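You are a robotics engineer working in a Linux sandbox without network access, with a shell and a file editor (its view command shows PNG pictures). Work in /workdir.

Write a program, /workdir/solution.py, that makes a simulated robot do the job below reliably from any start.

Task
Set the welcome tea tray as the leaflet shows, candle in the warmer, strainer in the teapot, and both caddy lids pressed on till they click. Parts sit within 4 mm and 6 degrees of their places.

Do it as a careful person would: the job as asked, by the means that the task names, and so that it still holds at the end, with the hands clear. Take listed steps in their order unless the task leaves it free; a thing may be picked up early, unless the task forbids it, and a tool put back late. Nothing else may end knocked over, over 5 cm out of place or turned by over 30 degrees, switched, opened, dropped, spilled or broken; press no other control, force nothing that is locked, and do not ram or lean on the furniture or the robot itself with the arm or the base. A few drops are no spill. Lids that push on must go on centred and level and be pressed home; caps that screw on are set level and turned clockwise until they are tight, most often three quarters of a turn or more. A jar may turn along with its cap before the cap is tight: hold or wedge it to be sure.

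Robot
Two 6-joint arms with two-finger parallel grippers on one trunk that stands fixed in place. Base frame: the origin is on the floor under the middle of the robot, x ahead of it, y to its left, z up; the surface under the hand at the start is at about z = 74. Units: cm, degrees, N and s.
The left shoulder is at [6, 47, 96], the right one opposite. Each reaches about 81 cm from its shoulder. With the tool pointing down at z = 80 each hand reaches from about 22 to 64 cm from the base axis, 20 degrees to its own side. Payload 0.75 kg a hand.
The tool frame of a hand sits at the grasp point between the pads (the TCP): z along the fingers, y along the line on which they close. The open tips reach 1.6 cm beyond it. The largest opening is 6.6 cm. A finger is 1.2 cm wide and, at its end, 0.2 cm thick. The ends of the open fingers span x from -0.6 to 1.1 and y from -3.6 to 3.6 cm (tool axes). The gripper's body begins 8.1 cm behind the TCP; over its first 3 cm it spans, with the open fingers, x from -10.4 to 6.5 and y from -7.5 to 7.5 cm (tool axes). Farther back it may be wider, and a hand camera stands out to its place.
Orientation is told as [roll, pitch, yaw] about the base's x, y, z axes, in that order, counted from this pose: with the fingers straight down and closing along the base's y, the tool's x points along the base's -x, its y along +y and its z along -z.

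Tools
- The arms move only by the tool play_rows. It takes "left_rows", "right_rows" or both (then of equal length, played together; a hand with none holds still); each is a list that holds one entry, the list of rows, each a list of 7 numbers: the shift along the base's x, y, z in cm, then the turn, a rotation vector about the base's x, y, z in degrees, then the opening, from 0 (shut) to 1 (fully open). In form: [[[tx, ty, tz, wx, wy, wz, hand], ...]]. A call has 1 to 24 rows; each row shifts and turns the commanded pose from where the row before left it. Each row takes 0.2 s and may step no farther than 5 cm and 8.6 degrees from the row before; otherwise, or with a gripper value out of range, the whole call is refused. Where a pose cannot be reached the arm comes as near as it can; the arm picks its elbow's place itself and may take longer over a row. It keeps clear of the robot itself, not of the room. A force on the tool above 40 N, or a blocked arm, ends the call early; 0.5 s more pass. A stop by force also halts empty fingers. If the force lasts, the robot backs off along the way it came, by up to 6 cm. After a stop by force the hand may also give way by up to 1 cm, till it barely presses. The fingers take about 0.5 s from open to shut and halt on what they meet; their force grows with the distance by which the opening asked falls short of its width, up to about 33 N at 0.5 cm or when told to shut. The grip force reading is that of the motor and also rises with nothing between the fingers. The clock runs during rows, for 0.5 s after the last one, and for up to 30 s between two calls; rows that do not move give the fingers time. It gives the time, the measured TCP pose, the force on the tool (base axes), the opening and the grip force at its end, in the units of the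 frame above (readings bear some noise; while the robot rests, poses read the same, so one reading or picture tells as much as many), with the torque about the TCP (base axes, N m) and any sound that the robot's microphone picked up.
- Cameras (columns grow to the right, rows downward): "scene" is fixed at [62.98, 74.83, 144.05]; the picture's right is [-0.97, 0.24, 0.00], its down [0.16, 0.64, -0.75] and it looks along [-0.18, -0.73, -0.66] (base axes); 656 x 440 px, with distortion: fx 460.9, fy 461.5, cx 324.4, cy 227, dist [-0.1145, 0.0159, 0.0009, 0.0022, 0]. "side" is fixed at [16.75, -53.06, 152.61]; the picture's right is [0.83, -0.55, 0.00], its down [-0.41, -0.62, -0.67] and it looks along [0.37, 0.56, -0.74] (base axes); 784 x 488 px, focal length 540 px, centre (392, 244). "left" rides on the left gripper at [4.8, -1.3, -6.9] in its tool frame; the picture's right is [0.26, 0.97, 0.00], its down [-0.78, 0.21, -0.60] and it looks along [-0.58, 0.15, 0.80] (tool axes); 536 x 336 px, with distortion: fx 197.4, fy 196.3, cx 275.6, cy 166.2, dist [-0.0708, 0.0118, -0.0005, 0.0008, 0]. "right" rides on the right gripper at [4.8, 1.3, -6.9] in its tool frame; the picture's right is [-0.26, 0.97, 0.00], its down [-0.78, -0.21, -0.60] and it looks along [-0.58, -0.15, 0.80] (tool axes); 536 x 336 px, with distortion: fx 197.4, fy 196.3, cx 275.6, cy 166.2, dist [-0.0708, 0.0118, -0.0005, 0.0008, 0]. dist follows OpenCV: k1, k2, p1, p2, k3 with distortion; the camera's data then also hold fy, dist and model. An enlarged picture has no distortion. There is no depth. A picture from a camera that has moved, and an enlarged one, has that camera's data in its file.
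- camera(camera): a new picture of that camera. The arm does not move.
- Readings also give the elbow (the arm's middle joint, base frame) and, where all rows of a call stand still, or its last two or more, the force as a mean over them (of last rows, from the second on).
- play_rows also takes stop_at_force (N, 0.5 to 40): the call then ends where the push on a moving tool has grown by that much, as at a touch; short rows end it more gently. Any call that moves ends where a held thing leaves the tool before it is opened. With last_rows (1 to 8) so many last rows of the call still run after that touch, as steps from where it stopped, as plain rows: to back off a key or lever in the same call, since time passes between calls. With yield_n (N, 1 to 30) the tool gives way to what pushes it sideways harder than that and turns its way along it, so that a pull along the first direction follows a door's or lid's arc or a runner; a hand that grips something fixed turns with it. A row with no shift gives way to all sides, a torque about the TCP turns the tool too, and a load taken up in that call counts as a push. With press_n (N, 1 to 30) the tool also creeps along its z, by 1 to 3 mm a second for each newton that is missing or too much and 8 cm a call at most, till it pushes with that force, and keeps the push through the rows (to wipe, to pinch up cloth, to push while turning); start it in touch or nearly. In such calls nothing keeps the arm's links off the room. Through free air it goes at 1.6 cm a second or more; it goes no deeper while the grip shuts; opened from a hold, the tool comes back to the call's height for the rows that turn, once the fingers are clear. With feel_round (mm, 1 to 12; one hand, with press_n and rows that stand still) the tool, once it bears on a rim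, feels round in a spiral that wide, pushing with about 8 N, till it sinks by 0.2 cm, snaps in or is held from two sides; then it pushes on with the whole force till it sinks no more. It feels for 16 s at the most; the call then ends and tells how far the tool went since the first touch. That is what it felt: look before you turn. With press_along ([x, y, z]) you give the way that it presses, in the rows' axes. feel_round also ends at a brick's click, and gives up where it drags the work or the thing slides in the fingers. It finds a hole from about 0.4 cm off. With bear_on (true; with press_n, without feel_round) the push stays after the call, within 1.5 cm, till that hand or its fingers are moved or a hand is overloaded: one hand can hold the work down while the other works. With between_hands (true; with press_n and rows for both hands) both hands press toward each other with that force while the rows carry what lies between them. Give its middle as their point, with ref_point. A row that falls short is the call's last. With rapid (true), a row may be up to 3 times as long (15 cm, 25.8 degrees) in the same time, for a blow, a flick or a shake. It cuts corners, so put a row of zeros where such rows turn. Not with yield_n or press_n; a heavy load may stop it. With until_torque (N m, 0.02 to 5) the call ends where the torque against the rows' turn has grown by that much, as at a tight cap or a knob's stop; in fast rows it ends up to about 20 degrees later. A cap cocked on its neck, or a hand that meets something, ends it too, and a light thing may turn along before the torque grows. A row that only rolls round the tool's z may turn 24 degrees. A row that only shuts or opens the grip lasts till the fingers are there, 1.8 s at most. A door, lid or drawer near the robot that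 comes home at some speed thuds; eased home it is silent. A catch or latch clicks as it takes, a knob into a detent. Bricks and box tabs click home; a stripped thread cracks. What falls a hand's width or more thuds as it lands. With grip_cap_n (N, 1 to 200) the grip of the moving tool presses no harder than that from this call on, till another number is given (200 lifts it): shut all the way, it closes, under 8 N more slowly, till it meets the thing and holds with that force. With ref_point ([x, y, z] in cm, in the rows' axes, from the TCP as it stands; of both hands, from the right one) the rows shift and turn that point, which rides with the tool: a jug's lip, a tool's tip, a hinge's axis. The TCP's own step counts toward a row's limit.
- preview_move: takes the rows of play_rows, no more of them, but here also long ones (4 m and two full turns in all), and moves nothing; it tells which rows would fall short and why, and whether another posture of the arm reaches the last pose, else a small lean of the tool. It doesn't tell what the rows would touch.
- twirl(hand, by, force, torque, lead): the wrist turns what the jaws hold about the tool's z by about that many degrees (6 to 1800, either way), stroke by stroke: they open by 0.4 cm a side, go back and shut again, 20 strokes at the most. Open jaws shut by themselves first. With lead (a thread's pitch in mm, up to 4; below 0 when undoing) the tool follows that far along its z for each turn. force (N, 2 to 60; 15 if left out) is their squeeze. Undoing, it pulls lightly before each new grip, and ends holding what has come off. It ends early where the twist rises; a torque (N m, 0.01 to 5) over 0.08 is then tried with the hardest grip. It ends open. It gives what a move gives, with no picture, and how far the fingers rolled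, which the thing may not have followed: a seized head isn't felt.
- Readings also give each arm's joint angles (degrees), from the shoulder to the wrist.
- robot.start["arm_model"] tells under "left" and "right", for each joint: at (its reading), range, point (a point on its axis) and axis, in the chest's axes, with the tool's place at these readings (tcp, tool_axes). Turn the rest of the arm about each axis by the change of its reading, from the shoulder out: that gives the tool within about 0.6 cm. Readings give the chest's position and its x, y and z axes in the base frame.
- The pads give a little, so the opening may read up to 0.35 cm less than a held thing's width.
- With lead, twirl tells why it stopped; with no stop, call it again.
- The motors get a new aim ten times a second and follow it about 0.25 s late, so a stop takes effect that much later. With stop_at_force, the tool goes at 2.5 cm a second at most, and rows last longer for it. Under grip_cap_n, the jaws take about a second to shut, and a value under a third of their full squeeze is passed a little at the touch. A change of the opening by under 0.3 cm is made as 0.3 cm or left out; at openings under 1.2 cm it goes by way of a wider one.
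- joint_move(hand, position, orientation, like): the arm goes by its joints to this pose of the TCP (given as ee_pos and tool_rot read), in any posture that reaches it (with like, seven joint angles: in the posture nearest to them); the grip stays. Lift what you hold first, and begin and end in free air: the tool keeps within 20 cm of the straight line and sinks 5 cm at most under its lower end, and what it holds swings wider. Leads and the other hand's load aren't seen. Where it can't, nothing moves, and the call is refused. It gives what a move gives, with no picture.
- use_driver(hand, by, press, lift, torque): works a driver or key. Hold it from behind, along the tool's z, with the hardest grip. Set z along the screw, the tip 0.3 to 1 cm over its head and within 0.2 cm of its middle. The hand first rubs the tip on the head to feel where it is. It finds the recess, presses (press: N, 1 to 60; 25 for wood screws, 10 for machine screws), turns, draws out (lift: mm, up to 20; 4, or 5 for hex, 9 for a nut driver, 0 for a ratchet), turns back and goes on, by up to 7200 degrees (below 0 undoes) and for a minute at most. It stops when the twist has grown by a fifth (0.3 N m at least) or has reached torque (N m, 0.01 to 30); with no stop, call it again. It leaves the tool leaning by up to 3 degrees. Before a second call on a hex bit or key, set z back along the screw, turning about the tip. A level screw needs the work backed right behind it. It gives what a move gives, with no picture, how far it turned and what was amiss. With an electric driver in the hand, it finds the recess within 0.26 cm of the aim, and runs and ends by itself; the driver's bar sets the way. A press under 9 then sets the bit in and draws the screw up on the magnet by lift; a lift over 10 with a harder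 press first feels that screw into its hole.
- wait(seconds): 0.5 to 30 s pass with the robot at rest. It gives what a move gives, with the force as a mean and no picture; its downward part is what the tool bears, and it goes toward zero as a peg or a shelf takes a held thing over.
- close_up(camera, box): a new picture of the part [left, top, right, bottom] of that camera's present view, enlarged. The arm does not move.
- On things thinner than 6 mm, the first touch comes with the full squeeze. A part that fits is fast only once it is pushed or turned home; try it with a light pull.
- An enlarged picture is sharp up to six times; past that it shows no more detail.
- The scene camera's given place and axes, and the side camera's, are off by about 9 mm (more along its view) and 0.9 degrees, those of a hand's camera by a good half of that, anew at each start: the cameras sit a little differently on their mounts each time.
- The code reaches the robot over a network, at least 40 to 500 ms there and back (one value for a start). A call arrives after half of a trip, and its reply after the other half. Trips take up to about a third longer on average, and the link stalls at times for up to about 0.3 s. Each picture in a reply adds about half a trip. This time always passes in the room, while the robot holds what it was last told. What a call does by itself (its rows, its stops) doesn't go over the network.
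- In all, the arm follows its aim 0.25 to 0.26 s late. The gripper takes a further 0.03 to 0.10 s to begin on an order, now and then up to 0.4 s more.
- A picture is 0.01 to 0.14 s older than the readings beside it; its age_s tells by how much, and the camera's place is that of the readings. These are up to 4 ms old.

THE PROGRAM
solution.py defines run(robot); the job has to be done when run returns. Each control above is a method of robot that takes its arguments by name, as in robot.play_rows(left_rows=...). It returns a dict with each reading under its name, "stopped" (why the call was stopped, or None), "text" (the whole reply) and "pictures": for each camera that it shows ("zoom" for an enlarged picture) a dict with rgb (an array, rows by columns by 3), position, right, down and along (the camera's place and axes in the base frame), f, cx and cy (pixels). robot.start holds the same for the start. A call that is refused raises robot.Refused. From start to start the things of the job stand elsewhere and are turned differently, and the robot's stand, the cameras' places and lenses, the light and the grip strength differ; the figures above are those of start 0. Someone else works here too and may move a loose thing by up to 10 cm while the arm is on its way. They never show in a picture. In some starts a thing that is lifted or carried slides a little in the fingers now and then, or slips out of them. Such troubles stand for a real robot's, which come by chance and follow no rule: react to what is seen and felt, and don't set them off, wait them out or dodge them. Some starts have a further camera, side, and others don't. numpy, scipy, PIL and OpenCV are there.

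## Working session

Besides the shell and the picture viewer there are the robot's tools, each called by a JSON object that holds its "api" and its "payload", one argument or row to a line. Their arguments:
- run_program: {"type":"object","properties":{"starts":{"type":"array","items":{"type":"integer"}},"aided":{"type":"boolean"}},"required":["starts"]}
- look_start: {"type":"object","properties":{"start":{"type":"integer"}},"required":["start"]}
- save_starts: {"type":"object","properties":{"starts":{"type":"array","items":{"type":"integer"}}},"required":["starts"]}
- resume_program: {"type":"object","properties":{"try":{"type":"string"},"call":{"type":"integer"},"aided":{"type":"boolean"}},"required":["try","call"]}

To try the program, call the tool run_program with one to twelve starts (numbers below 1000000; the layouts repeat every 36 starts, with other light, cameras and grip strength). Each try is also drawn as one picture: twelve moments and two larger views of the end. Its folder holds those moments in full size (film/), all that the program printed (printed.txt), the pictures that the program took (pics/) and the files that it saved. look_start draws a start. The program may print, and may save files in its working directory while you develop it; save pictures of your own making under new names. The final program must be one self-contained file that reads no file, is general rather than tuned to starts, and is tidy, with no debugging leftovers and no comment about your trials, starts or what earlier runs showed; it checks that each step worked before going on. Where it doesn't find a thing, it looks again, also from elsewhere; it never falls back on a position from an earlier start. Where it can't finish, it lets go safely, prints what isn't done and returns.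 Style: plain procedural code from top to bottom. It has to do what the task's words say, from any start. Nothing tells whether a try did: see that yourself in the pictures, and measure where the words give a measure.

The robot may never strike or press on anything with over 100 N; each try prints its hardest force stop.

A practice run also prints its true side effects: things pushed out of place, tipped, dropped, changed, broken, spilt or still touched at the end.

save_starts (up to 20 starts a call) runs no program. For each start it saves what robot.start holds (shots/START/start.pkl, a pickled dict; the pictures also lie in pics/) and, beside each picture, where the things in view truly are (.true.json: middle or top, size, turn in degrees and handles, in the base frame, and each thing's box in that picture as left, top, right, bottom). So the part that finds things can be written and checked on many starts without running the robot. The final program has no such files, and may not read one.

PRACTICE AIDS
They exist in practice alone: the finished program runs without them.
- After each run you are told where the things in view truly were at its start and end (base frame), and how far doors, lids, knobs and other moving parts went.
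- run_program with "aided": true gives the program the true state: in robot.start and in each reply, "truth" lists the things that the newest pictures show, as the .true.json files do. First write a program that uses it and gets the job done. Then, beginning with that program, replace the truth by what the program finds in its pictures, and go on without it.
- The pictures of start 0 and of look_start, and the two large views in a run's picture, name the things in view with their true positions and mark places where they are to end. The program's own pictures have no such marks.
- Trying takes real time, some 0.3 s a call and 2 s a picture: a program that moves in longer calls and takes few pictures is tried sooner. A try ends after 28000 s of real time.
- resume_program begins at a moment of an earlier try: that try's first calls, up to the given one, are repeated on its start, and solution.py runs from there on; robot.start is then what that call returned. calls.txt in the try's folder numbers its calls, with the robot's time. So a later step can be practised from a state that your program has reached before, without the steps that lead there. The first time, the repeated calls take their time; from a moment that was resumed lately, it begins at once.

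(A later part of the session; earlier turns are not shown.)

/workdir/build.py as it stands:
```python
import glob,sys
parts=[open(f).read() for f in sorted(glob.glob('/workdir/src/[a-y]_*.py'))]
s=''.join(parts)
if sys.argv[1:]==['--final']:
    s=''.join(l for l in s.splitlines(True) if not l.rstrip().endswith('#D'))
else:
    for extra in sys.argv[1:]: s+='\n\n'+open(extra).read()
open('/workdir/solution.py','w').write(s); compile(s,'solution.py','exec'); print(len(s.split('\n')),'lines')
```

```bash
cd /workdir && export OMP_NUM_THREADS=1 OPENBLAS_NUM_THREADS=1 && cat t_job.py | head -60 && (time python3 t_job.py 19 28 2>&1 | tail -50)
```

```text
# plays the job on the true layout without a robot
from dev import *
import dev
v0=None
def setup(s):
    THINGS.clear(); WORLD.clear(); WORLD["doubt"]=np.eye(24+6*len(KINDS))
    for h in HANDS: ARMS[h]={"errors":np.zeros(12),"opening":1.0,"width":6.6,"parked":True}
    for t in truth(s): put_on_map(t['name'],t['pose'])
    WORLD['clutter']=np.full((132,224),20,np.float32); WORLD['front']=27.; WORLD['tray home']=THINGS['tray']['pose']
def play_job(s,prep=None):
    setup(s); LOG.clear(); EL=[]; tries=collections.Counter(); t0=time.process_time(); worst=0
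    if prep: prep()
    for _ in range(40):
        got=[]
        def slide(robot,end,hand,grip): THINGS['tray']['pose']=end
        dev.take=lambda robot,leg: got.append(leg); dev.slide_tray=slide
        if settle_tray(None,tries):
            if not got: continue
            leg=got[0]
        else: leg=next_leg(tries)
        if leg is None: break
        t=leg['thing']; worst=max(worst,leg['cost'])
        t.update(rule=leg['rule'],grip=inverse(leg['grip']),held=True,hand=leg['hand'],seat=None,goal=leg['place'],spot=leg['spot'],stalls=0)
        q0=readings_for(leg['hand'],levelled(t['pose'])@leg['grip'])[2]; place,end=destination(t); q1=readings_for(leg['hand'],end@leg['grip'])[2]; EL.append('%s:%d,%d'%(t['name'],q0,q1)) if min(q0,q1)<30.5 else 0; t.update(held=False,seat=place,pose=end); enter(t,end,True)
        LOG.append('%s%s:%s%d/%.0f'%(t['name'].replace(' ',''),'' if place else '~',leg['hand'][0].upper(),round(180-lean(leg['grip'])),leg['cost']))
    print(s,'%.0fs'%(time.process_time()-t0),'worst %.0f'%worst,' '.join(l.replace('   ',' ').replace('  ',' ')[:45] for l in LOG if l.startswith(('[tray to','[first')) or l[0]!='[' and ('~' in l or float(l.split('/')[1])>9)),EL,'OPEN' if open_places() else '',open_places() or '',flush=True)
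if __name__=='__main__':
    for s in map(int,sys.argv[1:]): play_job(s)
19 41s worst 10 [tray to [ -5.63 3.25 0.  0.  0. -24. ] ['str strainer~:L15/6 [tray to [ -5.63 3.25 0.  0.  0. -24. ] [] [] greencaddy~:R3/5 redcaddy~:R6/5 cup2~:R12/10 cup1~:R45/10 []  
28 14s worst 15 [tray to [-3.46 2. 0. 0. 0. 24. ] ['candle',  candle~:L6/6 [tray to [-3.46 2. 0. 0. 0. 24. ] ['strainer' strainer~:L15/8 [tray to [-3.46 2. 0. 0. 0. 24. ] [] []] candle:L18/15 teapot~:L21/8 ['candle:119,28']  
real	0m55.473s
user	0m53.032s
sys	0m2.797s
```

```bash
cd /workdir && cp -r src old/src_022 && python3 build.py devtail.py && cat devtail.py && cat ends2.py && head -3 e021.txt && cat att.py && cat stats.py && ls runs/021_start229 | head -20
```

```text
2400 lines
import pickle, time
np.set_printoptions(precision=2,suppress=True,linewidth=200,floatmode="fixed")
DEV={"calls":0,"truth":None,"t":0,"snaps":[],"moves":[],"log":None,"t0":time.time()}
NAMES={'welcome tea tray':'tray','teapot warmer':'warmer','warmer candle':'candle','steel warmer ring':'ring','green teapot':'teapot','tea strainer':'strainer','teapot lid':'lid','white tea cup':'cup','milk portion':'milk','green tea caddy':'caddy','red tea caddy':'caddy','caddy lid':'cap'}
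def note(*a):
    if DEV["log"] is None: DEV["log"]=open("log.txt","w")
    DEV["log"].write("%d|"%DEV["calls"]+" ".join(map(str,a))+"\n"); DEV["log"].flush()
def snapshot(view):
    with open("snaps.pkl","ab") as f:
        pickle.dump(dict(call=view["call"],hand=view["hand"],pose=view["pose"],q=view["q"],read=view["read"],tool=view["tool"],found=view.get("found"),truth=view["truth"],
            arm={k:v for k,v in ARMS[view["hand"]].items()},things={n:{k:tuple(v) if k=='rule' else v for k,v in t.items()} for n,t in THINGS.items()},
            world=dict(WORLD) if view.get("found") is not None else None,arms={h:dict(a) for h,a in ARMS.items()}),f)
class Spy:
    def __init__(self,robot): self.robot,self.Refused,self.start=robot,robot.Refused,robot.start
    def __getattr__(self,name):
        def call(**k):
            r=getattr(self.robot,name)(**k); DEV["calls"]+=1; DEV["last"]=r
            if name=="camera": DEV["truth"]=r.get("truth")
            else:
                extra=[l for l in r["text"].split("\n") if l and not l.startswith(("left","right","chest","t:"))]
                if extra or r["stopped"]: note("      >>",r["stopped"],extra)
                with open("moves.pkl","ab") as f: pickle.dump(dict(call=DEV["calls"],name=name,k=k,aims={h:a.get("aim") for h,a in ARMS.items()},r={a:b for a,b in r.items() if a not in("text","pictures","truth")}),f)
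            return r
        return call
_take_view=take_view
def take_view(robot,hand):
    v=_take_view(robot,hand); v["call"]=DEV["calls"]; v["truth"]=DEV["truth"]; return v
_run=run
def run(robot):
    try: _run(Spy(robot))
    except Exception:
        import traceback; note(traceback.format_exc()); raise
    finally: note("real %.0f cpu %.0f"%(time.time()-DEV["t0"],time.process_time()))
# offsets of the stack from the leaflet's places: true (typed in from the replies) and as the program had them
import sys; from lg import *; from dev import *
def report(run,nums):
    tx,ty,tyaw,*r=nums; S=loadall('runs/'+run+'/snaps.pkl'); things=S[-1]['things']; Te=things['tray']['pose']
    T=upright(tx,ty,74,np.clip(heading(Te[:,0]),tyaw-.5,tyaw+.5)); out=[]
    P=dict(warmer=r[0:2],ring=r[2:4],teapot=np.array(r[4:6])-.5*rot('z',r[6])[:2,0],strainer=r[7:9],lid=r[9:11])
    for k,p in P.items():
        d=apply(inverse(T),np.r_[p,0])[:2]-RECESSES['warmer'][:2]; e=apply(inverse(Te),things[k]['pose'][:3,3])[:2]-RECESSES['warmer'][:2]
        out.append('%s %+.2f %+.2f (%+.2f %+.2f)'%(k[:3],*d,*e))
    print(run[9:],' '.join(out),'|%.2f|'%np.hypot(*d))
for line in open(sys.argv[1]):
    w=line.split(); report(w[0],list(map(float,w[1:])))
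021_start216 55.1 6.9 -85 58.1 15.1 58.1 15.1 57.7 14.8 -146 58 15.2 58 15.3
021_start217 50.8 6 -90 54.4 14.1 54.4 14.1 54 13.9 -150 54.5 14 54.5 14
021_start218 52.5 2 -95 56.8 9.6 56.8 9.7 56.5 9.4 -153 56.9 9.8 56.8 9.7
import glob,sys,re
for f in sorted(glob.glob('runs/%s_*/log.txt'%sys.argv[1])):
    cur=None; blocks=[]
    for l in open(f):
        m=re.match(r'(\d+)\|(.+) -> (.+) (left|right) cost',l)
        if m: cur=[m.group(2),int(m.group(1)),0,l.strip(),0]; blocks.append(cur)
        elif cur and 'down?' in l: cur[2]+=1; cur[4]=int(l.split('|')[0])
    for b in blocks:
        if b[2]>=int(sys.argv[2]): print(f.split('/')[1],b[2],'attempts',b[3],'to',b[4])
import re,sys,glob,collections,numpy as np
np.set_printoptions(precision=2,suppress=True,linewidth=200)
att=collections.defaultdict(list); push=[]; letgo=collections.defaultdict(list); sprang=collections.defaultdict(list); inh=collections.defaultdict(list); loc=collections.defaultdict(list); wid=collections.defaultdict(list)
num=lambda s:[float(x) for x in re.findall(r'-?\d+\.\d+',s)]
for f in sorted(sum([glob.glob(f'runs/{r}_*/log.txt') for r in sys.argv[1:]],[])):
    cur=None;n=0;last=None
    for l in open(f):
        if '|' not in l: continue
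        c,t=l.split('|',1)
        m=re.match(r'(\w+)( \d)? -> ',t)
        if m: cur=m[1]; n=0
        if t.startswith('  set down'): place='None' not in t
        if 'down?' in t: n+=1
        if 'sprang' in t:
            if place: att[cur].append(n)
            sprang[cur].append(num(t)[:3])
        if 'let go level' in t and place: letgo[cur].append(num(t))
        if 'in hand' in t and 'TROUBLE' not in t: inh[cur].append(num(t)[0])
        if 'locate' in t: loc[cur].append(num(t)[0])
        if 'grip miss' in t: wid[cur].append(num(t)[-1])
        if t.startswith('press'): push.append([f.split('/')[1][4:],t.strip()[6:],[]])
        if 'push' in t and 'drift' in t: push[-1][2].append('%s:F%.0f d%.1f%s'%(t.split()[1],num(t)[2],np.hypot(*num(t.split('drift')[1])[:2]),'!' if 'snap' in t else ''))
for k in att:
    L=np.array(letgo[k])
    print('%-9s'%k,'attempts',sorted(att[k]),'\n    level min %.2f'%L[:,0].min(),'askew-level max %.2f'%(L[:,4]-L[:,0]).max(),'off max %.2f'%np.hypot(L[:,1],L[:,2]).max(),'askew z',np.percentile(L[:,7],[0,100]),'lean max',L[:,8].max(),'| in hand',np.percentile(inh[k],[0,10,50]),'locate',np.percentile(loc[k],[0,10,50]),'width',np.percentile(wid[k],[0,100]),'sprang',abs(np.array(sprang[k])).max(0))
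for p in push: print(p[0],p[1],' '.join(p[2]))
calls.txt
film
film.png
log.txt
moves.pkl
pics
printed.txt
snaps.pkl
solution.py
```

{"api": "run_program", "payload": {
  "starts": [282,284,285,271,263,280,265,253,258,267,273,278]
}}

```text
start 282: the program ran to its end; ended at 454 s after 239 calls; force stops 0; side effects: none; picture: runs/022_start282/film.png
truly, at the start (base frame, cm): welcome tea tray middle [57.6, -2.7, 75.0], turned -89.0 degrees; teapot warmer middle [37.4, 12.3, 76.1], turned 80.0 degrees; warmer candle middle [32.9, -13.1, 74.8], turned -32.0 degrees; steel warmer ring middle [50.0, 20.5, 74.8], turned 77.0 degrees; green teapot middle [63.9, 21.8, 77.7], turned 96.0 degrees; tea strainer middle [40.6, -15.3, 76.5], turned 176.0 degrees; teapot lid middle [38.4, -37.8, 75.5], turned -75.0 degrees; white tea cup middle [65.8, -41.3, 76.6], turned 136.0 degrees; white tea cup middle [59.0, -32.1, 76.6], turned -8.0 degrees; milk portion middle [39.3, -25.2, 75.2], turned -71.0 degrees; milk portion middle [41.1, -3.7, 75.2], turned 62.0 degrees; green tea caddy middle [54.0, -40.2, 77.0], turned -60.0 degrees; red tea caddy middle [55.6, -22.6, 77.0], turned -168.0 degrees; caddy lid middle [64.4, -23.0, 74.8], turned 99.0 degrees; caddy lid middle [51.3, -32.0, 74.8], turned 174.0 degrees; thin red candle middle [44.3, -49.0, 77.9], turned 90.0 degrees
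truly, at the end (base frame, cm): welcome tea tray middle [54.1, -0.4, 75.0], turned -81.0 degrees; teapot warmer middle [56.5, 8.2, 76.7], turned 71.0 degrees; warmer candle middle [56.5, 8.3, 75.8], turned 20.0 degrees; steel warmer ring middle [56.5, 8.1, 79.0], turned 48.0 degrees; green teapot middle [69.0, 24.9, 78.2], turned 63.0 degrees; tea strainer middle [40.6, -15.3, 76.5], turned 176.0 degrees; teapot lid middle [38.4, -37.8, 75.5], turned -75.0 degrees; white tea cup middle [65.8, -41.3, 76.6], turned 136.0 degrees; white tea cup middle [59.0, -32.1, 76.6], turned -8.0 degrees; milk portion middle [39.3, -25.2, 75.2], turned -71.0 degrees; milk portion middle [41.1, -3.7, 75.2], turned 62.0 degrees; green tea caddy middle [54.0, -40.2, 77.0], turned -60.0 degrees; red tea caddy middle [55.6, -22.6, 77.0], turned -168.0 degrees; caddy lid middle [64.4, -23.0, 74.8], turned 99.0 degrees; caddy lid middle [51.3, -32.0, 74.8], turned 174.0 degrees; thin red candle middle [44.3, -49.0, 77.9], turned 90.0 degrees
the left arm was stopped in row 7 (left hand): the held thing left the tool; the commanded pose is now the measured one
The teapot does not show any more.
Not done: teapot in its place, strainer in its place, lid in its place, green caddy in its place, red caddy in its place, cap 1 in its place, cap 2 in its place, cup 1 in its place, cup 2 in its place, milk 1 in its place, milk 2 in its place, cap 1 clicked, cap 2 clicked

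start 284: the program ran to its end; ended at 670 s after 449 calls; force stops 0; side effects: none; picture: runs/022_start284/film.png
truly, at the start (base frame, cm): welcome tea tray middle [52.4, -9.8, 75.0], turned -87.0 degrees; teapot warmer middle [33.9, 7.9, 76.1], turned 67.0 degrees; warmer candle middle [43.9, 22.5, 74.8], turned 47.0 degrees; steel warmer ring middle [46.6, 13.5, 74.8], turned 90.0 degrees; green teapot middle [59.3, 16.4, 77.7], turned 100.0 degrees; tea strainer middle [32.4, -10.0, 76.5], turned 160.0 degrees; teapot lid middle [28.0, -19.2, 75.5], turned 177.0 degrees; white tea cup middle [52.5, -36.2, 76.6], turned 96.0 degrees; white tea cup middle [74.1, -33.0, 76.6], turned 125.0 degrees; milk portion middle [32.9, -28.6, 75.2], turned 89.0 degrees; milk portion middle [29.2, -38.4, 75.2], turned 108.0 degrees; green tea caddy middle [35.3, -19.6, 77.0], turned 150.0 degrees; red tea caddy middle [41.7, -29.0, 77.0], turned -99.0 degrees; caddy lid middle [41.4, -45.3, 74.8], turned 132.0 degrees; caddy lid middle [40.5, -36.5, 74.8], turned 5.0 degrees; thin red candle middle [39.3, -54.0, 77.9], turned 90.0 degrees
truly, at the end (base frame, cm): welcome tea tray middle [49.9, -12.8, 75.0], turned -86.0 degrees; teapot warmer middle [52.9, -4.5, 76.7], turned 95.0 degrees; warmer candle middle [53.0, -4.5, 75.8], turned -29.0 degrees; steel warmer ring middle [53.0, -4.4, 79.0], turned 137.0 degrees; green teapot middle [52.6, -4.7, 82.7], turned -145.0 degrees; tea strainer middle [52.9, -4.5, 84.9], turned 149.0 degrees; teapot lid middle [52.8, -4.5, 88.3], turned 67.0 degrees; white tea cup middle [44.8, -15.2, 77.2], turned 126.0 degrees; white tea cup middle [45.4, -23.0, 77.2], turned 62.0 degrees; milk portion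 middle [42.9, -2.5, 75.9], turned 71.0 degrees; milk portion middle [43.3, -8.0, 75.9], turned -31.0 degrees; green tea caddy middle [55.1, -15.4, 77.6], turned 119.0 degrees; red tea caddy middle [55.7, -22.4, 77.6], turned -85.0 degrees; caddy lid middle [55.7, -22.4, 80.3], turned -133.0 degrees; caddy lid middle [55.1, -15.4, 80.3], turned 15.0 degrees; thin red candle middle [39.3, -54.0, 77.9], turned 90.0 degrees
The tray is set.

start 285: the program ran to its end; ended at 711 s after 445 calls; force stops 0; side effects: none; picture: runs/022_start285/film.png
truly, at the start (base frame, cm): welcome tea tray middle [50.8, -4.0, 75.0], turned -90.0 degrees; teapot warmer middle [32.7, 20.6, 76.1], turned -162.0 degrees; warmer candle middle [65.6, -9.2, 74.8], turned -73.0 degrees; steel warmer ring middle [48.3, 20.1, 74.8], turned 165.0 degrees; green teapot middle [62.1, 21.9, 77.7], turned 83.0 degrees; tea strainer middle [31.7, 7.0, 76.5], turned -20.0 degrees; teapot lid middle [31.4, -40.8, 75.5], turned 53.0 degrees; white tea cup middle [43.4, -36.5, 76.6], turned 119.0 degrees; white tea cup middle [67.0, -39.1, 76.6], turned -88.0 degrees; milk portion middle [29.4, -17.4, 75.2], turned 143.0 degrees; milk portion middle [57.4, -24.2, 75.2], turned -13.0 degrees; green tea caddy middle [40.7, -27.7, 77.0], turned -31.0 degrees; red tea caddy middle [33.0, -32.2, 77.0], turned 66.0 degrees; caddy lid middle [65.9, -18.0, 74.8], turned 87.0 degrees; caddy lid middle [36.4, -4.5, 74.8], turned 86.0 degrees; thin red candle middle [39.3, -49.0, 77.9], turned 90.0 degrees
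truly, at the end (base frame, cm): welcome tea tray middle [49.4, -1.9, 75.0], turned -91.0 degrees; teapot warmer middle [53.3, 6.0, 76.7], turned -108.0 degrees; warmer candle middle [53.3, 6.0, 75.8], turned 109.0 degrees; steel warmer ring middle [53.3, 6.0, 79.0], turned 132.0 degrees; green teapot middle [52.8, 5.8, 82.7], turned -151.0 degrees; tea strainer middle [53.3, 6.0, 84.9], turned 29.0 degrees; teapot lid middle [53.3, 5.9, 88.3], turned -118.0 degrees; white tea cup middle [44.2, -3.8, 77.2], turned 152.0 degrees; white tea cup middle [44.0, -11.6, 77.2], turned -59.0 degrees; milk portion middle [43.4, 3.5, 75.9], turned -113.0 degrees; milk portion middle [43.4, 9.1, 75.9], turned -4.0 degrees; green tea caddy middle [54.4, -5.0, 77.6], turned -17.0 degrees; red tea caddy middle [54.2, -12.0, 77.6], turned 85.0 degrees; caddy lid middle [54.2, -12.0, 80.3], turned 100.0 degrees; caddy lid middle [54.4, -5.0, 80.3], turned 105.0 degrees; thin red candle middle [39.3, -49.0, 77.9], turned 90.0 degrees
the tray is not where it was
The tray is set.

start 271: the program ran to its end; ended at 881 s after 517 calls; force stops 0; side effects: none; picture: runs/022_start271/film.png
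truly, at the start (base frame, cm): welcome tea tray middle [61.2, -4.3, 75.0], turned 96.0 degrees; teapot warmer middle [34.8, 25.0, 76.1], turned -1.0 degrees; warmer candle middle [41.9, -18.3, 74.8], turned -75.0 degrees; steel warmer ring middle [46.9, 23.4, 74.8], turned 6.0 degrees; green teapot middle [65.7, 22.3, 77.7], turned 76.0 degrees; tea strainer middle [42.9, 0.8, 76.5], turned 49.0 degrees; teapot lid middle [37.5, 10.1, 75.5], turned 160.0 degrees; white tea cup middle [78.1, -36.5, 76.6], turned -134.0 degrees; white tea cup middle [61.2, -39.2, 76.6], turned 72.0 degrees; milk portion middle [35.6, -13.6, 75.2], turned -78.0 degrees; milk portion middle [53.5, -42.9, 75.2], turned 116.0 degrees; green tea caddy middle [44.9, -41.6, 77.0], turned 63.0 degrees; red tea caddy middle [51.2, -33.7, 77.0], turned 163.0 degrees; caddy lid middle [63.6, -28.4, 74.8], turned -55.0 degrees; caddy lid middle [37.6, -28.3, 74.8], turned -141.0 degrees; leaf sprig middle [39.3, 37.0, 76.4], turned -96.0 degrees
truly, at the end (base frame, cm): welcome tea tray middle [53.6, -0.5, 75.0], turned 72.0 degrees; teapot warmer middle [47.7, -7.1, 76.7], turned -115.0 degrees; warmer candle middle [47.7, -7.1, 75.8], turned -77.0 degrees; steel warmer ring middle [47.7, -7.0, 79.0], turned -56.0 degrees; green teapot middle [48.2, -6.9, 82.7], turned 11.0 degrees; tea strainer middle [47.8, -6.9, 84.9], turned 30.0 degrees; teapot lid middle [47.7, -6.8, 88.3], turned 143.0 degrees; white tea cup middle [61.6, 7.2, 77.2], turned -173.0 degrees; white tea cup middle [59.1, -0.2, 77.2], turned 98.0 degrees; milk portion middle [56.1, -12.7, 75.9], turned -41.0 degrees; milk portion middle [57.9, -7.3, 75.9], turned -66.0 degrees; green tea caddy middle [49.7, 3.9, 77.6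], turned 80.0 degrees; red tea caddy middle [51.9, 10.6, 77.6], turned -166.0 degrees; caddy lid middle [51.9, 10.6, 80.3], turned 34.0 degrees; caddy lid middle [49.7, 3.9, 80.3], turned -49.0 degrees; thin red candle middle [44.3, -49.0, 77.9], turned 90.0 degrees
The tray is set.

start 263: the program ran to its end; ended at 662 s after 419 calls; force stops 0; side effects: none; picture: runs/022_start263/film.png
truly, at the start (base frame, cm): welcome tea tray middle [58.3, 2.2, 75.0], turned -89.0 degrees; teapot warmer middle [40.1, 26.5, 76.1], turned -170.0 degrees; warmer candle middle [40.2, 16.5, 74.8], turned 123.0 degrees; steel warmer ring middle [51.6, 23.5, 74.8], turned 90.0 degrees; green teapot middle [63.4, 26.8, 77.7], turned 95.0 degrees; tea strainer middle [41.9, 3.6, 76.5], turned 71.0 degrees; teapot lid middle [40.4, -7.3, 75.5], turned 97.0 degrees; white tea cup middle [66.8, -20.7, 76.6], turned -69.0 degrees; white tea cup middle [69.5, -34.4, 76.6], turned 53.0 degrees; milk portion middle [33.0, -2.0, 75.2], turned 12.0 degrees; milk portion middle [38.8, -14.9, 75.2], turned -107.0 degrees; green tea caddy middle [55.8, -35.4, 77.0], turned -113.0 degrees; red tea caddy middle [39.0, -36.7, 77.0], turned -75.0 degrees; caddy lid middle [55.8, -18.2, 74.8], turned -178.0 degrees; caddy lid middle [53.1, -26.6, 74.8], turned -102.0 degrees; thin red candle middle [44.3, -44.0, 77.9], turned 90.0 degrees
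truly, at the end (base frame, cm): welcome tea tray middle [56.3, 3.5, 75.0], turned -81.0 degrees; teapot warmer middle [58.5, 11.9, 76.7], turned 147.0 degrees; warmer candle middle [58.4, 11.8, 75.8], turned 135.0 degrees; steel warmer ring middle [58.6, 11.9, 79.0], turned 57.0 degrees; green teapot middle [58.3, 11.5, 82.7], turned -142.0 degrees; tea strainer middle [58.7, 11.9, 84.9], turned 85.0 degrees; teapot lid middle [58.7, 11.8, 88.3], turned 122.0 degrees; white tea cup middle [51.5, 0.6, 77.2], turned -50.0 degrees; white tea cup middle [52.8, -7.1, 77.2], turned 98.0 degrees; milk portion middle [48.4, 13.1, 75.9], turned 33.0 degrees; milk portion middle [49.4, 7.6, 75.9], turned -98.0 degrees; green tea caddy middle [61.7, 1.4, 77.6], turned -3.0 degrees; red tea caddy middle [62.8, -5.6, 77.6], turned 57.0 degrees; caddy lid middle [61.7, 1.4, 80.3], turned 138.0 degrees; caddy lid middle [62.8, -5.6, 80.3], turned -145.0 degrees; thin red candle middle [44.3, -44.0, 77.9], turned 90.0 degrees
the cap 1 is not where it was
The tray is set.

start 280: the program ran to its end; ended at 720 s after 460 calls; force stops 0; side effects: none; picture: runs/022_start280/film.png
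truly, at the start (base frame, cm): welcome tea tray middle [56.5, -8.7, 75.0], turned -91.0 degrees; teapot warmer middle [38.0, 18.9, 76.1], turned -175.0 degrees; warmer candle middle [41.6, 3.8, 74.8], turned 56.0 degrees; steel warmer ring middle [50.6, 17.3, 74.8], turned 64.0 degrees; green teapot middle [63.7, 17.6, 77.7], turned 88.0 degrees; tea strainer middle [39.8, -4.6, 76.5], turned -26.0 degrees; teapot lid middle [33.6, 8.8, 75.5], turned 76.0 degrees; white tea cup middle [36.4, -16.8, 76.6], turned -27.0 degrees; white tea cup middle [65.3, -32.6, 76.6], turned -155.0 degrees; milk portion middle [42.3, -34.9, 75.2], turned 113.0 degrees; milk portion middle [40.4, -42.2, 75.2], turned -113.0 degrees; green tea caddy middle [38.8, -25.6, 77.0], turned 4.0 degrees; red tea caddy middle [53.0, -30.5, 77.0], turned -1.0 degrees; caddy lid middle [51.4, -44.8, 74.8], turned 157.0 degrees; caddy lid middle [70.6, -43.4, 74.8], turned 110.0 degrees; thin red candle middle [44.3, -54.0, 77.9], turned 90.0 degrees
truly, at the end (base frame, cm): welcome tea tray middle [52.9, -10.4, 75.0], turned -67.0 degrees; teapot warmer middle [53.2, -1.7, 76.7], turned 130.0 degrees; warmer candle middle [53.1, -1.7, 75.8], turned -2.0 degrees; steel warmer ring middle [53.2, -1.8, 79.0], turned 24.0 degrees; green teapot middle [52.8, -2.2, 82.7], turned -126.0 degrees; tea strainer middle [53.1, -1.7, 84.9], turned 35.0 degrees; teapot lid middle [53.1, -1.7, 88.3], turned 59.0 degrees; white tea cup middle [48.8, -14.2, 77.2], turned -25.0 degrees; white tea cup middle [51.8, -21.4, 77.2], turned -113.0 degrees; milk portion middle [43.0, -2.7, 75.9], turned 134.0 degrees; milk portion middle [45.2, -7.9, 75.9], turned -110.0 degrees; green tea caddy middle [58.7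, -11.2, 77.6], turned 32.0 degrees; red tea caddy middle [61.4, -17.8, 77.6], turned 6.0 degrees; caddy lid middle [58.7, -11.2, 80.3], turned -114.0 degrees; caddy lid middle [61.4, -17.8, 80.3], turned 156.0 degrees; thin red candle middle [44.3, -54.0, 77.9], turned 90.0 degrees
The tray is set.

start 265: the program ran to its end; ended at 578 s after 357 calls; force stops 0; side effects: none; picture: runs/022_start265/film.png
truly, at the start (base frame, cm): welcome tea tray middle [52.2, 1.7, 75.0], turned -93.0 degrees; teapot warmer middle [34.4, 29.9, 76.1], turned -174.0 degrees; warmer candle middle [31.1, 19.4, 74.8], turned -3.0 degrees; steel warmer ring middle [47.7, 28.9, 74.8], turned 165.0 degrees; green teapot middle [62.4, 26.4, 77.7], turned 90.0 degrees; tea strainer middle [34.7, 12.4, 76.5], turned 84.0 degrees; teapot lid middle [34.4, -5.5, 75.5], turned -44.0 degrees; white tea cup middle [61.4, -20.5, 76.6], turned -1.0 degrees; white tea cup middle [71.8, -26.7, 76.6], turned -123.0 degrees; milk portion middle [30.5, -14.9, 75.2], turned -55.0 degrees; milk portion middle [30.7, -27.7, 75.2], turned 133.0 degrees; green tea caddy middle [38.9, -21.5, 77.0], turned -77.0 degrees; red tea caddy middle [52.9, -19.6, 77.0], turned -29.0 degrees; caddy lid middle [62.2, -31.1, 74.8], turned 51.0 degrees; caddy lid middle [51.6, -26.8, 74.8], turned 87.0 degrees; leaf sprig middle [34.3, 42.0, 76.4], turned -96.0 degrees
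truly, at the end (base frame, cm): welcome tea tray middle [52.2, 1.7, 75.0], turned -93.0 degrees; teapot warmer middle [56.3, 9.5, 76.7], turned 121.0 degrees; warmer candle middle [56.2, 9.5, 75.8], turned -10.0 degrees; steel warmer ring middle [56.2, 9.6, 79.0], turned 120.0 degrees; green teapot middle [55.7, 9.3, 82.7], turned -154.0 degrees; tea strainer middle [56.2, 9.6, 84.9], turned 106.0 degrees; teapot lid middle [56.2, 9.6, 88.3], turned -101.0 degrees; white tea cup middle [46.9, 0.0, 77.2], turned 17.0 degrees; white tea cup middle [46.5, -7.8, 77.2], turned -97.0 degrees; milk portion middle [46.6, 12.9, 75.9], turned 13.0 degrees; milk portion middle [46.2, 7.3, 75.9], turned -5.0 degrees; green tea caddy middle [57.0, -1.6, 77.6], turned -175.0 degrees; red tea caddy middle [56.6, -8.6, 77.6], turned -22.0 degrees; caddy lid middle [57.0, -1.6, 80.3], turned 82.0 degrees; caddy lid middle [56.6, -8.6, 80.3], turned 94.0 degrees; thin red candle middle [39.3, -44.0, 77.9], turned 90.0 degrees
The tray is set.

start 253: the program ran to its end; ended at 688 s after 398 calls; force stops 1, the hardest at 40 N; side effects: none; picture: runs/022_start253/film.png
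truly, at the start (base frame, cm): welcome tea tray middle [50.8, 6.0, 75.0], turned -90.0 degrees; teapot warmer middle [33.1, 34.7, 76.1], turned -159.0 degrees; warmer candle middle [36.4, 20.9, 74.8], turned 91.0 degrees; steel warmer ring middle [47.3, 30.7, 74.8], turned 91.0 degrees; green teapot middle [59.8, 30.7, 77.7], turned 87.0 degrees; tea strainer middle [31.8, 12.7, 76.5], turned -59.0 degrees; teapot lid middle [37.4, -13.8, 75.5], turned -166.0 degrees; white tea cup middle [54.3, -17.1, 76.6], turned 14.0 degrees; white tea cup middle [63.3, -25.2, 76.6], turned -171.0 degrees; milk portion middle [34.5, -5.9, 75.2], turned 132.0 degrees; milk portion middle [43.3, -21.6, 75.2], turned 2.0 degrees; green tea caddy middle [65.8, -2.6, 77.0], turned -97.0 degrees; red tea caddy middle [36.5, -22.1, 77.0], turned -44.0 degrees; caddy lid middle [45.9, -15.4, 74.8], turned -91.0 degrees; caddy lid middle [63.2, -15.4, 74.8], turned -41.0 degrees; thin red candle middle [39.3, -39.0, 77.9], turned 90.0 degrees
truly, at the end (base frame, cm): welcome tea tray middle [50.8, 6.0, 75.0], turned -90.0 degrees; teapot warmer middle [54.5, 13.9, 76.7], turned 146.0 degrees; warmer candle middle [54.4, 14.0, 75.8], turned 107.0 degrees; steel warmer ring middle [54.4, 14.0, 79.0], turned 43.0 degrees; green teapot middle [54.0, 13.8, 82.7], turned -150.0 degrees; tea strainer middle [54.4, 13.9, 84.9], turned -44.0 degrees; teapot lid middle [54.4, 13.8, 88.3], turned -146.0 degrees; white tea cup middle [45.6, 4.0, 77.2], turned 34.0 degrees; white tea cup middle [45.6, -3.8, 77.2], turned -126.0 degrees; milk portion middle [44.7, 16.8, 75.9], turned 147.0 degrees; milk portion middle [44.6, 11.1, 75.9], turned 62.0 degrees; green tea caddy middle [55.8,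 3.0, 77.6], turned -82.0 degrees; red tea caddy middle [55.8, -4.0, 77.6], turned 47.0 degrees; caddy lid middle [55.8, 3.0, 80.3], turned -7.0 degrees; caddy lid middle [55.8, -4.0, 80.3], turned -20.0 degrees; thin red candle middle [39.3, -39.0, 77.9], turned 90.0 degrees
the right arm was stopped in row 5 (right hand): the force on the tool passed its limit at 40 N (the readings are from after the stop); the commanded pose is now the measured one
The tray is set.

start 258: the program ran to its end; ended at 684 s after 446 calls; force stops 0; side effects: none; picture: runs/022_start258/film.png
truly, at the start (base frame, cm): welcome tea tray middle [54.8, 5.7, 75.0], turned -98.0 degrees; teapot warmer middle [32.7, 30.8, 76.1], turned 171.0 degrees; warmer candle middle [30.7, -0.9, 74.8], turned 27.0 degrees; steel warmer ring middle [44.4, 31.9, 74.8], turned -89.0 degrees; green teapot middle [56.0, 32.7, 77.7], turned 91.0 degrees; tea strainer middle [35.9, -10.5, 76.5], turned 1.0 degrees; teapot lid middle [34.7, 10.7, 75.5], turned 176.0 degrees; white tea cup middle [58.3, -16.7, 76.6], turned 106.0 degrees; white tea cup middle [72.2, -21.9, 76.6], turned -104.0 degrees; milk portion middle [46.7, -14.2, 75.2], turned 0.0 degrees; milk portion middle [40.2, -18.9, 75.2], turned -51.0 degrees; green tea caddy middle [51.4, -29.3, 77.0], turned -30.0 degrees; red tea caddy middle [34.4, -30.7, 77.0], turned 113.0 degrees; caddy lid middle [43.4, -32.1, 74.8], turned -16.0 degrees; caddy lid middle [48.1, -20.7, 74.8], turned 118.0 degrees; thin red candle middle [39.3, -39.0, 77.9], turned 90.0 degrees
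truly, at the end (base frame, cm): welcome tea tray middle [54.8, 5.7, 75.0], turned -98.0 degrees; teapot warmer middle [59.5, 13.1, 76.7], turned -120.0 degrees; warmer candle middle [59.6, 13.1, 75.8], turned 29.0 degrees; steel warmer ring middle [59.4, 13.1, 79.0], turned -134.0 degrees; green teapot middle [58.9, 12.9, 82.7], turned -158.0 degrees; tea strainer middle [59.3, 13.2, 84.9], turned 27.0 degrees; teapot lid middle [59.3, 13.1, 88.3], turned -167.0 degrees; white tea cup middle [49.3, 4.4, 77.2], turned 128.0 degrees; white tea cup middle [48.3, -3.3, 77.2], turned -73.0 degrees; milk portion middle [49.4, 11.6, 75.9], turned 33.0 degrees; milk portion middle [50.1, 17.3, 75.9], turned -36.0 degrees; green tea caddy middle [59.2, 1.9, 77.6], turned 82.0 degrees; red tea caddy middle [58.3, -5.0, 77.6], turned -140.0 degrees; caddy lid middle [58.3, -5.0, 80.3], turned 96.0 degrees; caddy lid middle [59.2, 1.9, 80.3], turned 42.0 degrees; thin red candle middle [39.3, -39.0, 77.9], turned 90.0 degrees
The tray is set.

start 267: the program ran to its end; ended at 800 s after 474 calls; force stops 0; side effects: none; picture: runs/022_start267/film.png
truly, at the start (base frame, cm): welcome tea tray middle [54.5, 3.0, 75.0], turned -91.0 degrees; teapot warmer middle [32.8, 24.4, 76.1], turned -160.0 degrees; warmer candle middle [28.3, 9.9, 74.8], turned 110.0 degrees; steel warmer ring middle [48.8, 29.2, 74.8], turned 6.0 degrees; green teapot middle [60.6, 28.3, 77.7], turned 90.0 degrees; tea strainer middle [33.3, -3.0, 76.5], turned -173.0 degrees; teapot lid middle [28.3, -17.7, 75.5], turned 51.0 degrees; white tea cup middle [59.4, -22.6, 76.6], turned 100.0 degrees; white tea cup middle [71.3, -31.1, 76.6], turned 5.0 degrees; milk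 portion middle [54.7, -31.2, 75.2], turned -167.0 degrees; milk portion middle [37.1, 5.3, 75.2], turned -166.0 degrees; green tea caddy middle [41.9, -24.5, 77.0], turned -32.0 degrees; red tea caddy middle [36.3, -11.5, 77.0], turned -172.0 degrees; caddy lid middle [31.2, -29.8, 74.8], turned 123.0 degrees; caddy lid middle [47.5, -34.4, 74.8], turned -165.0 degrees; thin red candle middle [39.3, -44.0, 77.9], turned 90.0 degrees
truly, at the end (base frame, cm): welcome tea tray middle [54.5, 3.0, 75.0], turned -91.0 degrees; teapot warmer middle [58.4, 10.9, 76.7], turned -105.0 degrees; warmer candle middle [58.3, 10.9, 75.8], turned -90.0 degrees; steel warmer ring middle [58.4, 10.9, 79.0], turned -43.0 degrees; green teapot middle [58.0, 10.5, 82.7], turned -152.0 degrees; tea strainer middle [58.5, 10.9, 84.9], turned -109.0 degrees; teapot lid middle [58.5, 11.0, 88.3], turned 131.0 degrees; white tea cup middle [49.3, 1.1, 77.2], turned 129.0 degrees; white tea cup middle [49.1, -6.6, 77.2], turned 39.0 degrees; milk portion middle [48.5, 8.3, 75.9], turned -128.0 degrees; milk portion middle [48.6, 13.9, 75.9], turned -131.0 degrees; green tea caddy middle [59.4, 0.0, 77.6], turned -132.0 degrees; red tea caddy middle [59.2, -7.1, 77.6], turned 86.0 degrees; caddy lid middle [59.2, -7.1, 80.3], turned -121.0 degrees; caddy lid middle [59.4, 0.0, 80.3], turned -40.0 degrees; thin red candle middle [39.3, -44.0, 77.9], turned 90.0 degrees
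the red caddy is not where it was
The tray is set.

start 273: the program ran to its end; ended at 681 s after 444 calls; force stops 0; side effects: none; picture: runs/022_start273/film.png
truly, at the start (base frame, cm): welcome tea tray middle [56.1, 2.9, 75.0], turned -91.0 degrees; teapot warmer middle [30.2, 28.1, 76.1], turned -53.0 degrees; warmer candle middle [37.4, 17.6, 74.8], turned 70.0 degrees; steel warmer ring middle [46.6, 30.4, 74.8], turned -12.0 degrees; green teapot middle [59.3, 27.5, 77.7], turned 90.0 degrees; tea strainer middle [36.9, 1.3, 76.5], turned -83.0 degrees; teapot lid middle [49.6, -17.9, 75.5], turned -95.0 degrees; white tea cup middle [60.9, -23.3, 76.6], turned -117.0 degrees; white tea cup middle [40.0, -20.4, 76.6], turned -17.0 degrees; milk portion middle [36.2, -13.3, 75.2], turned 174.0 degrees; milk portion middle [39.3, 11.1, 75.2], turned 7.0 degrees; green tea caddy middle [41.9, -33.8, 77.0], turned 159.0 degrees; red tea caddy middle [75.2, -31.1, 77.0], turned -71.0 degrees; caddy lid middle [31.1, -31.2, 74.8], turned 2.0 degrees; caddy lid middle [54.3, -34.5, 74.8], turned -97.0 degrees; thin red candle middle [39.3, -44.0, 77.9], turned 90.0 degrees
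truly, at the end (base frame, cm): welcome tea tray middle [54.4, 1.6, 75.0], turned -91.0 degrees; teapot warmer middle [58.0, 9.5, 76.7], turned 36.0 degrees; warmer candle middle [58.1, 9.5, 75.8], turned 85.0 degrees; steel warmer ring middle [58.1, 9.5, 79.0], turned -56.0 degrees; green teapot middle [57.8, 9.2, 82.7], turned -152.0 degrees; tea strainer middle [58.3, 9.6, 84.9], turned -60.0 degrees; teapot lid middle [58.2, 9.6, 88.3], turned -32.0 degrees; white tea cup middle [49.1, -0.4, 77.2], turned -92.0 degrees; white tea cup middle [49.0, -8.2, 77.2], turned -8.0 degrees; milk portion middle [48.3, 6.8, 75.9], turned -177.0 degrees; milk portion middle [48.3, 12.4, 75.9], turned 6.0 degrees; green tea caddy middle [59.3, -1.6, 77.6], turned -61.0 degrees; red tea caddy middle [59.2, -8.6, 77.6], turned -46.0 degrees; caddy lid middle [59.2, -8.6, 80.3], turned 117.0 degrees; caddy lid middle [59.3, -1.6, 80.3], turned 11.0 degrees; thin red candle middle [39.3, -44.0, 77.9], turned 90.0 degrees
The tray is set.

start 278: the program ran to its end; ended at 661 s after 386 calls; force stops 0; side effects: none; picture: runs/022_start278/film.png
truly, at the start (base frame, cm): welcome tea tray middle [50.7, 0.9, 75.0], turned -87.0 degrees; teapot warmer middle [33.6, 25.3, 76.1], turned -122.0 degrees; warmer candle middle [29.2, 9.6, 74.8], turned -144.0 degrees; steel warmer ring middle [47.0, 27.7, 74.8], turned 86.0 degrees; green teapot middle [58.7, 25.7, 77.7], turned 92.0 degrees; tea strainer middle [38.6, -20.7, 76.5], turned 31.0 degrees; teapot lid middle [49.5, -19.0, 75.5], turned -174.0 degrees; white tea cup middle [68.1, -20.3, 76.6], turned 23.0 degrees; white tea cup middle [53.5, -27.0, 76.6], turned 103.0 degrees; milk portion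 middle [30.6, 0.1, 75.2], turned -40.0 degrees; milk portion middle [33.0, -30.0, 75.2], turned -143.0 degrees; green tea caddy middle [39.6, -37.4, 77.0], turned 109.0 degrees; red tea caddy middle [30.5, -13.4, 77.0], turned 95.0 degrees; caddy lid middle [29.7, -22.8, 74.8], turned -3.0 degrees; caddy lid middle [66.4, -31.3, 74.8], turned 170.0 degrees; thin red candle middle [39.3, -44.0, 77.9], turned 90.0 degrees
truly, at the end (base frame, cm): welcome tea tray middle [50.7, 0.9, 75.0], turned -87.0 degrees; teapot warmer middle [53.9, 9.0, 76.7], turned -176.0 degrees; warmer candle middle [54.0, 8.9, 75.8], turned -36.0 degrees; steel warmer ring middle [54.0, 8.9, 79.0], turned 30.0 degrees; green teapot middle [53.6, 8.6, 82.7], turned -147.0 degrees; tea strainer middle [54.0, 9.0, 84.9], turned -71.0 degrees; teapot lid middle [54.1, 9.0, 88.3], turned -77.0 degrees; white tea cup middle [46.0, -9.2, 77.2], turned 46.0 degrees; white tea cup middle [45.6, -1.4, 77.2], turned 130.0 degrees; milk portion middle [44.0, 11.4, 75.9], turned -63.0 degrees; milk portion middle [44.3, 5.8, 75.9], turned -48.0 degrees; green tea caddy middle [55.9, -1.9, 77.6], turned -128.0 degrees; red tea caddy middle [56.2, -8.9, 77.6], turned 10.0 degrees; caddy lid middle [56.2, -8.9, 80.3], turned -96.0 degrees; caddy lid middle [55.9, -1.9, 80.3], turned -156.0 degrees; thin red candle middle [39.3, -44.0, 77.9], turned 90.0 degrees
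the ring is not where it was
the grip on the teapot failed
The tray is set.
```

```bash
cd /workdir && cat sh.sh; tail -60 runs/022_start282/log.txt | cut -c1-220; ls runs/022_start282/pics | tail -45 | tr '\n' ' '
```

```text
#!/bin/bash
# sh.sh run_start from to [filter]
awk -F'|' -v a=$2 -v b=$3 '$1>=a && $1<=b' runs/$1/log.txt | grep -v "${4:-zzzz}" | cut -c1-${5:-170}
142|   seat candle lost False
142|ring -> ring left cost 2.4 tilt 18 spot False
144|   locate 0.66 [ 0.00 -0.00  0.01 -0.02 -0.01 -0.00]
148|   locate 0.63 [-0.01 -0.00  0.01 -0.03 -0.00 -0.00]
149|   grip miss [-0.04 -0.00  0.09] width 0.19
150|  set down ring ring [56.99  8.82 78.21] lean 0
152|   in hand 0.66 [-0.36 -0.01  0.01  0.98 -0.49  1.73]
154|   in hand 0.63 [-0.01  0.04  0.03 -0.33 -0.16 -0.04]
157|   lower from [-0.01  0.02  0.93] to -0.15 left [ 0.05 -0.06  0.27]
158|   lower from [-0.01  0.02  0.93] to -0.45 left [ 0.16 -0.20  0.26]
159|   in hand 0.60 [ 0.02 -0.01 -0.02 -0.09  0.38  0.05]
159|   down? [ 0.07 -0.10  0.24] highest 0.30 lean 0.8
160|   sprang [-0.02 -0.03 -0.05] 5
162|   let go level 0.60 [ 0.06 -0.10  0.09] askew 0.61 [ 0.02 -0.10  0.16] lean 0.2 turn 0.0
162|   seat ring lost False
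162|teapot -> teapot left cost 7.1 tilt 18 spot True
164|   locate 0.67 [-0.00 -0.00  0.00 -0.02 -0.02  0.02]
169|   locate 0.63 [-0.00 -0.00  0.00 -0.02 -0.01 -0.03]
170|   grip miss [ 0.14 -0.01  0.06] width 5.9
171|  set down teapot None [47.50 23.50 74.00] lean 0
172|      >> stopped in row 7 (left hand): the held thing left the tool; the commanded pose is now the measured one ['stopped in row 7 (left hand): the held thing left the tool; the commanded pose is now the measured one
172|TROUBLE the left arm was stopped in row 7 (left hand): the held thing left the tool; the commanded pose is now the measured one
173|find teapot left [64.42 21.92 74.00]
177|   recognise level 0.22 [64.79 21.82 74.00] lean 0 False
177|   recognise askew 0.29 [64.79 21.89 73.79] lean 20
177|   recognise level 0.31 [70.27 25.20 74.00] lean 0 False
177|   recognise askew 0.35 [69.93 25.43 74.22] lean 3
177|   recognise askew 0.33 [67.99 25.42 75.61] lean 4
177|   recognise level 0.25 [64.49 21.00 74.00] lean 0 False
177|   recognise askew 0.30 [63.80 22.35 73.49] lean 17
179|   recognise level 0.21 [64.85 21.83 74.00] lean 0 False
179|   recognise askew 0.20 [63.60 22.72 73.39] lean 14
179|   recognise level 0.27 [69.69 25.89 74.02] lean 0 False
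179|   recognise askew 0.40 [69.28 25.67 74.43] lean 12
179|   recognise askew 0.30 [67.99 25.02 75.57] lean 2
179|   recognise level 0.21 [64.32 22.43 74.00] lean 0 False
179|   recognise askew 0.21 [63.60 22.69 73.62] lean 17
181|   recognise level 0.25 [64.36 20.94 74.00] lean 0 False
181|   recognise askew 0.29 [64.90 21.73 74.18] lean 29
181|   recognise level 0.32 [69.81 25.02 74.00] lean 0 False
181|   recognise askew 0.32 [69.50 25.28 74.43] lean 1
181|   recognise askew 0.26 [67.84 25.24 75.67] lean 3
181|   recognise level 0.23 [64.32 20.87 74.01] lean 0 False
181|   recognise askew 0.30 [64.98 22.15 73.92] lean 29
210|   recognise level 0.24 [64.34 20.91 74.01] lean 0 False
210|   recognise askew 0.31 [64.86 21.79 74.16] lean 30
210|   recognise level 0.20 [69.50 24.69 74.02] lean 0 False
210|   recognise askew 0.18 [69.71 26.50 73.65] lean 22
210|   recognise askew 0.24 [68.29 24.99 75.89] lean 17
210|   recognise level 0.23 [63.36 21.35 73.99] lean 0 False
210|   recognise askew 0.25 [64.26 21.53 74.58] lean 14
239|   recognise level 0.20 [64.75 21.41 74.01] lean 0 False
239|   recognise askew 0.31 [64.92 21.77 74.11] lean 29
239|   recognise level 0.24 [69.24 24.47 73.99] lean 0 False
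239|   recognise askew 0.26 [69.57 26.44 73.55] lean 22
239|   recognise askew 0.22 [68.10 25.10 75.78] lean 13
239|   recognise level 0.21 [64.01 21.47 74.01] lean 0 False
239|   recognise askew 0.24 [63.97 21.15 74.10] lean 15
239|END ['teapot in its place', 'strainer in its place', 'lid in its place', 'green caddy in its place', 'red caddy in its place', 'cap 1 in its place', 'cap 2 in its place', 'cup 1 in its place', 'cup 2 in its place', '
239|real 935 cpu 41
228_left.png 230_left.json 230_left.png 232_right.json 232_right.png 234_right.json 234_right.png 236_right.json 236_right.png 239_right.json 239_right.png 241_right.json 241_right.png 243_right.json 243_right.png 245_right.json 245_right.png 249_left.json 249_left.png 251_left.json 251_left.png 253_left.json 253_left.png 255_left.json 255_left.png 257_left.json 257_left.png 259_left.json 259_left.png 262_left.json 262_left.png 264_right.json 264_right.png 266_right.json 266_right.png 268_right.json 268_right.png 270_right.json 270_right.png 272_right.json 272_right.png 275_right.json 275_right.png 277_right.json 277_right.png 
```

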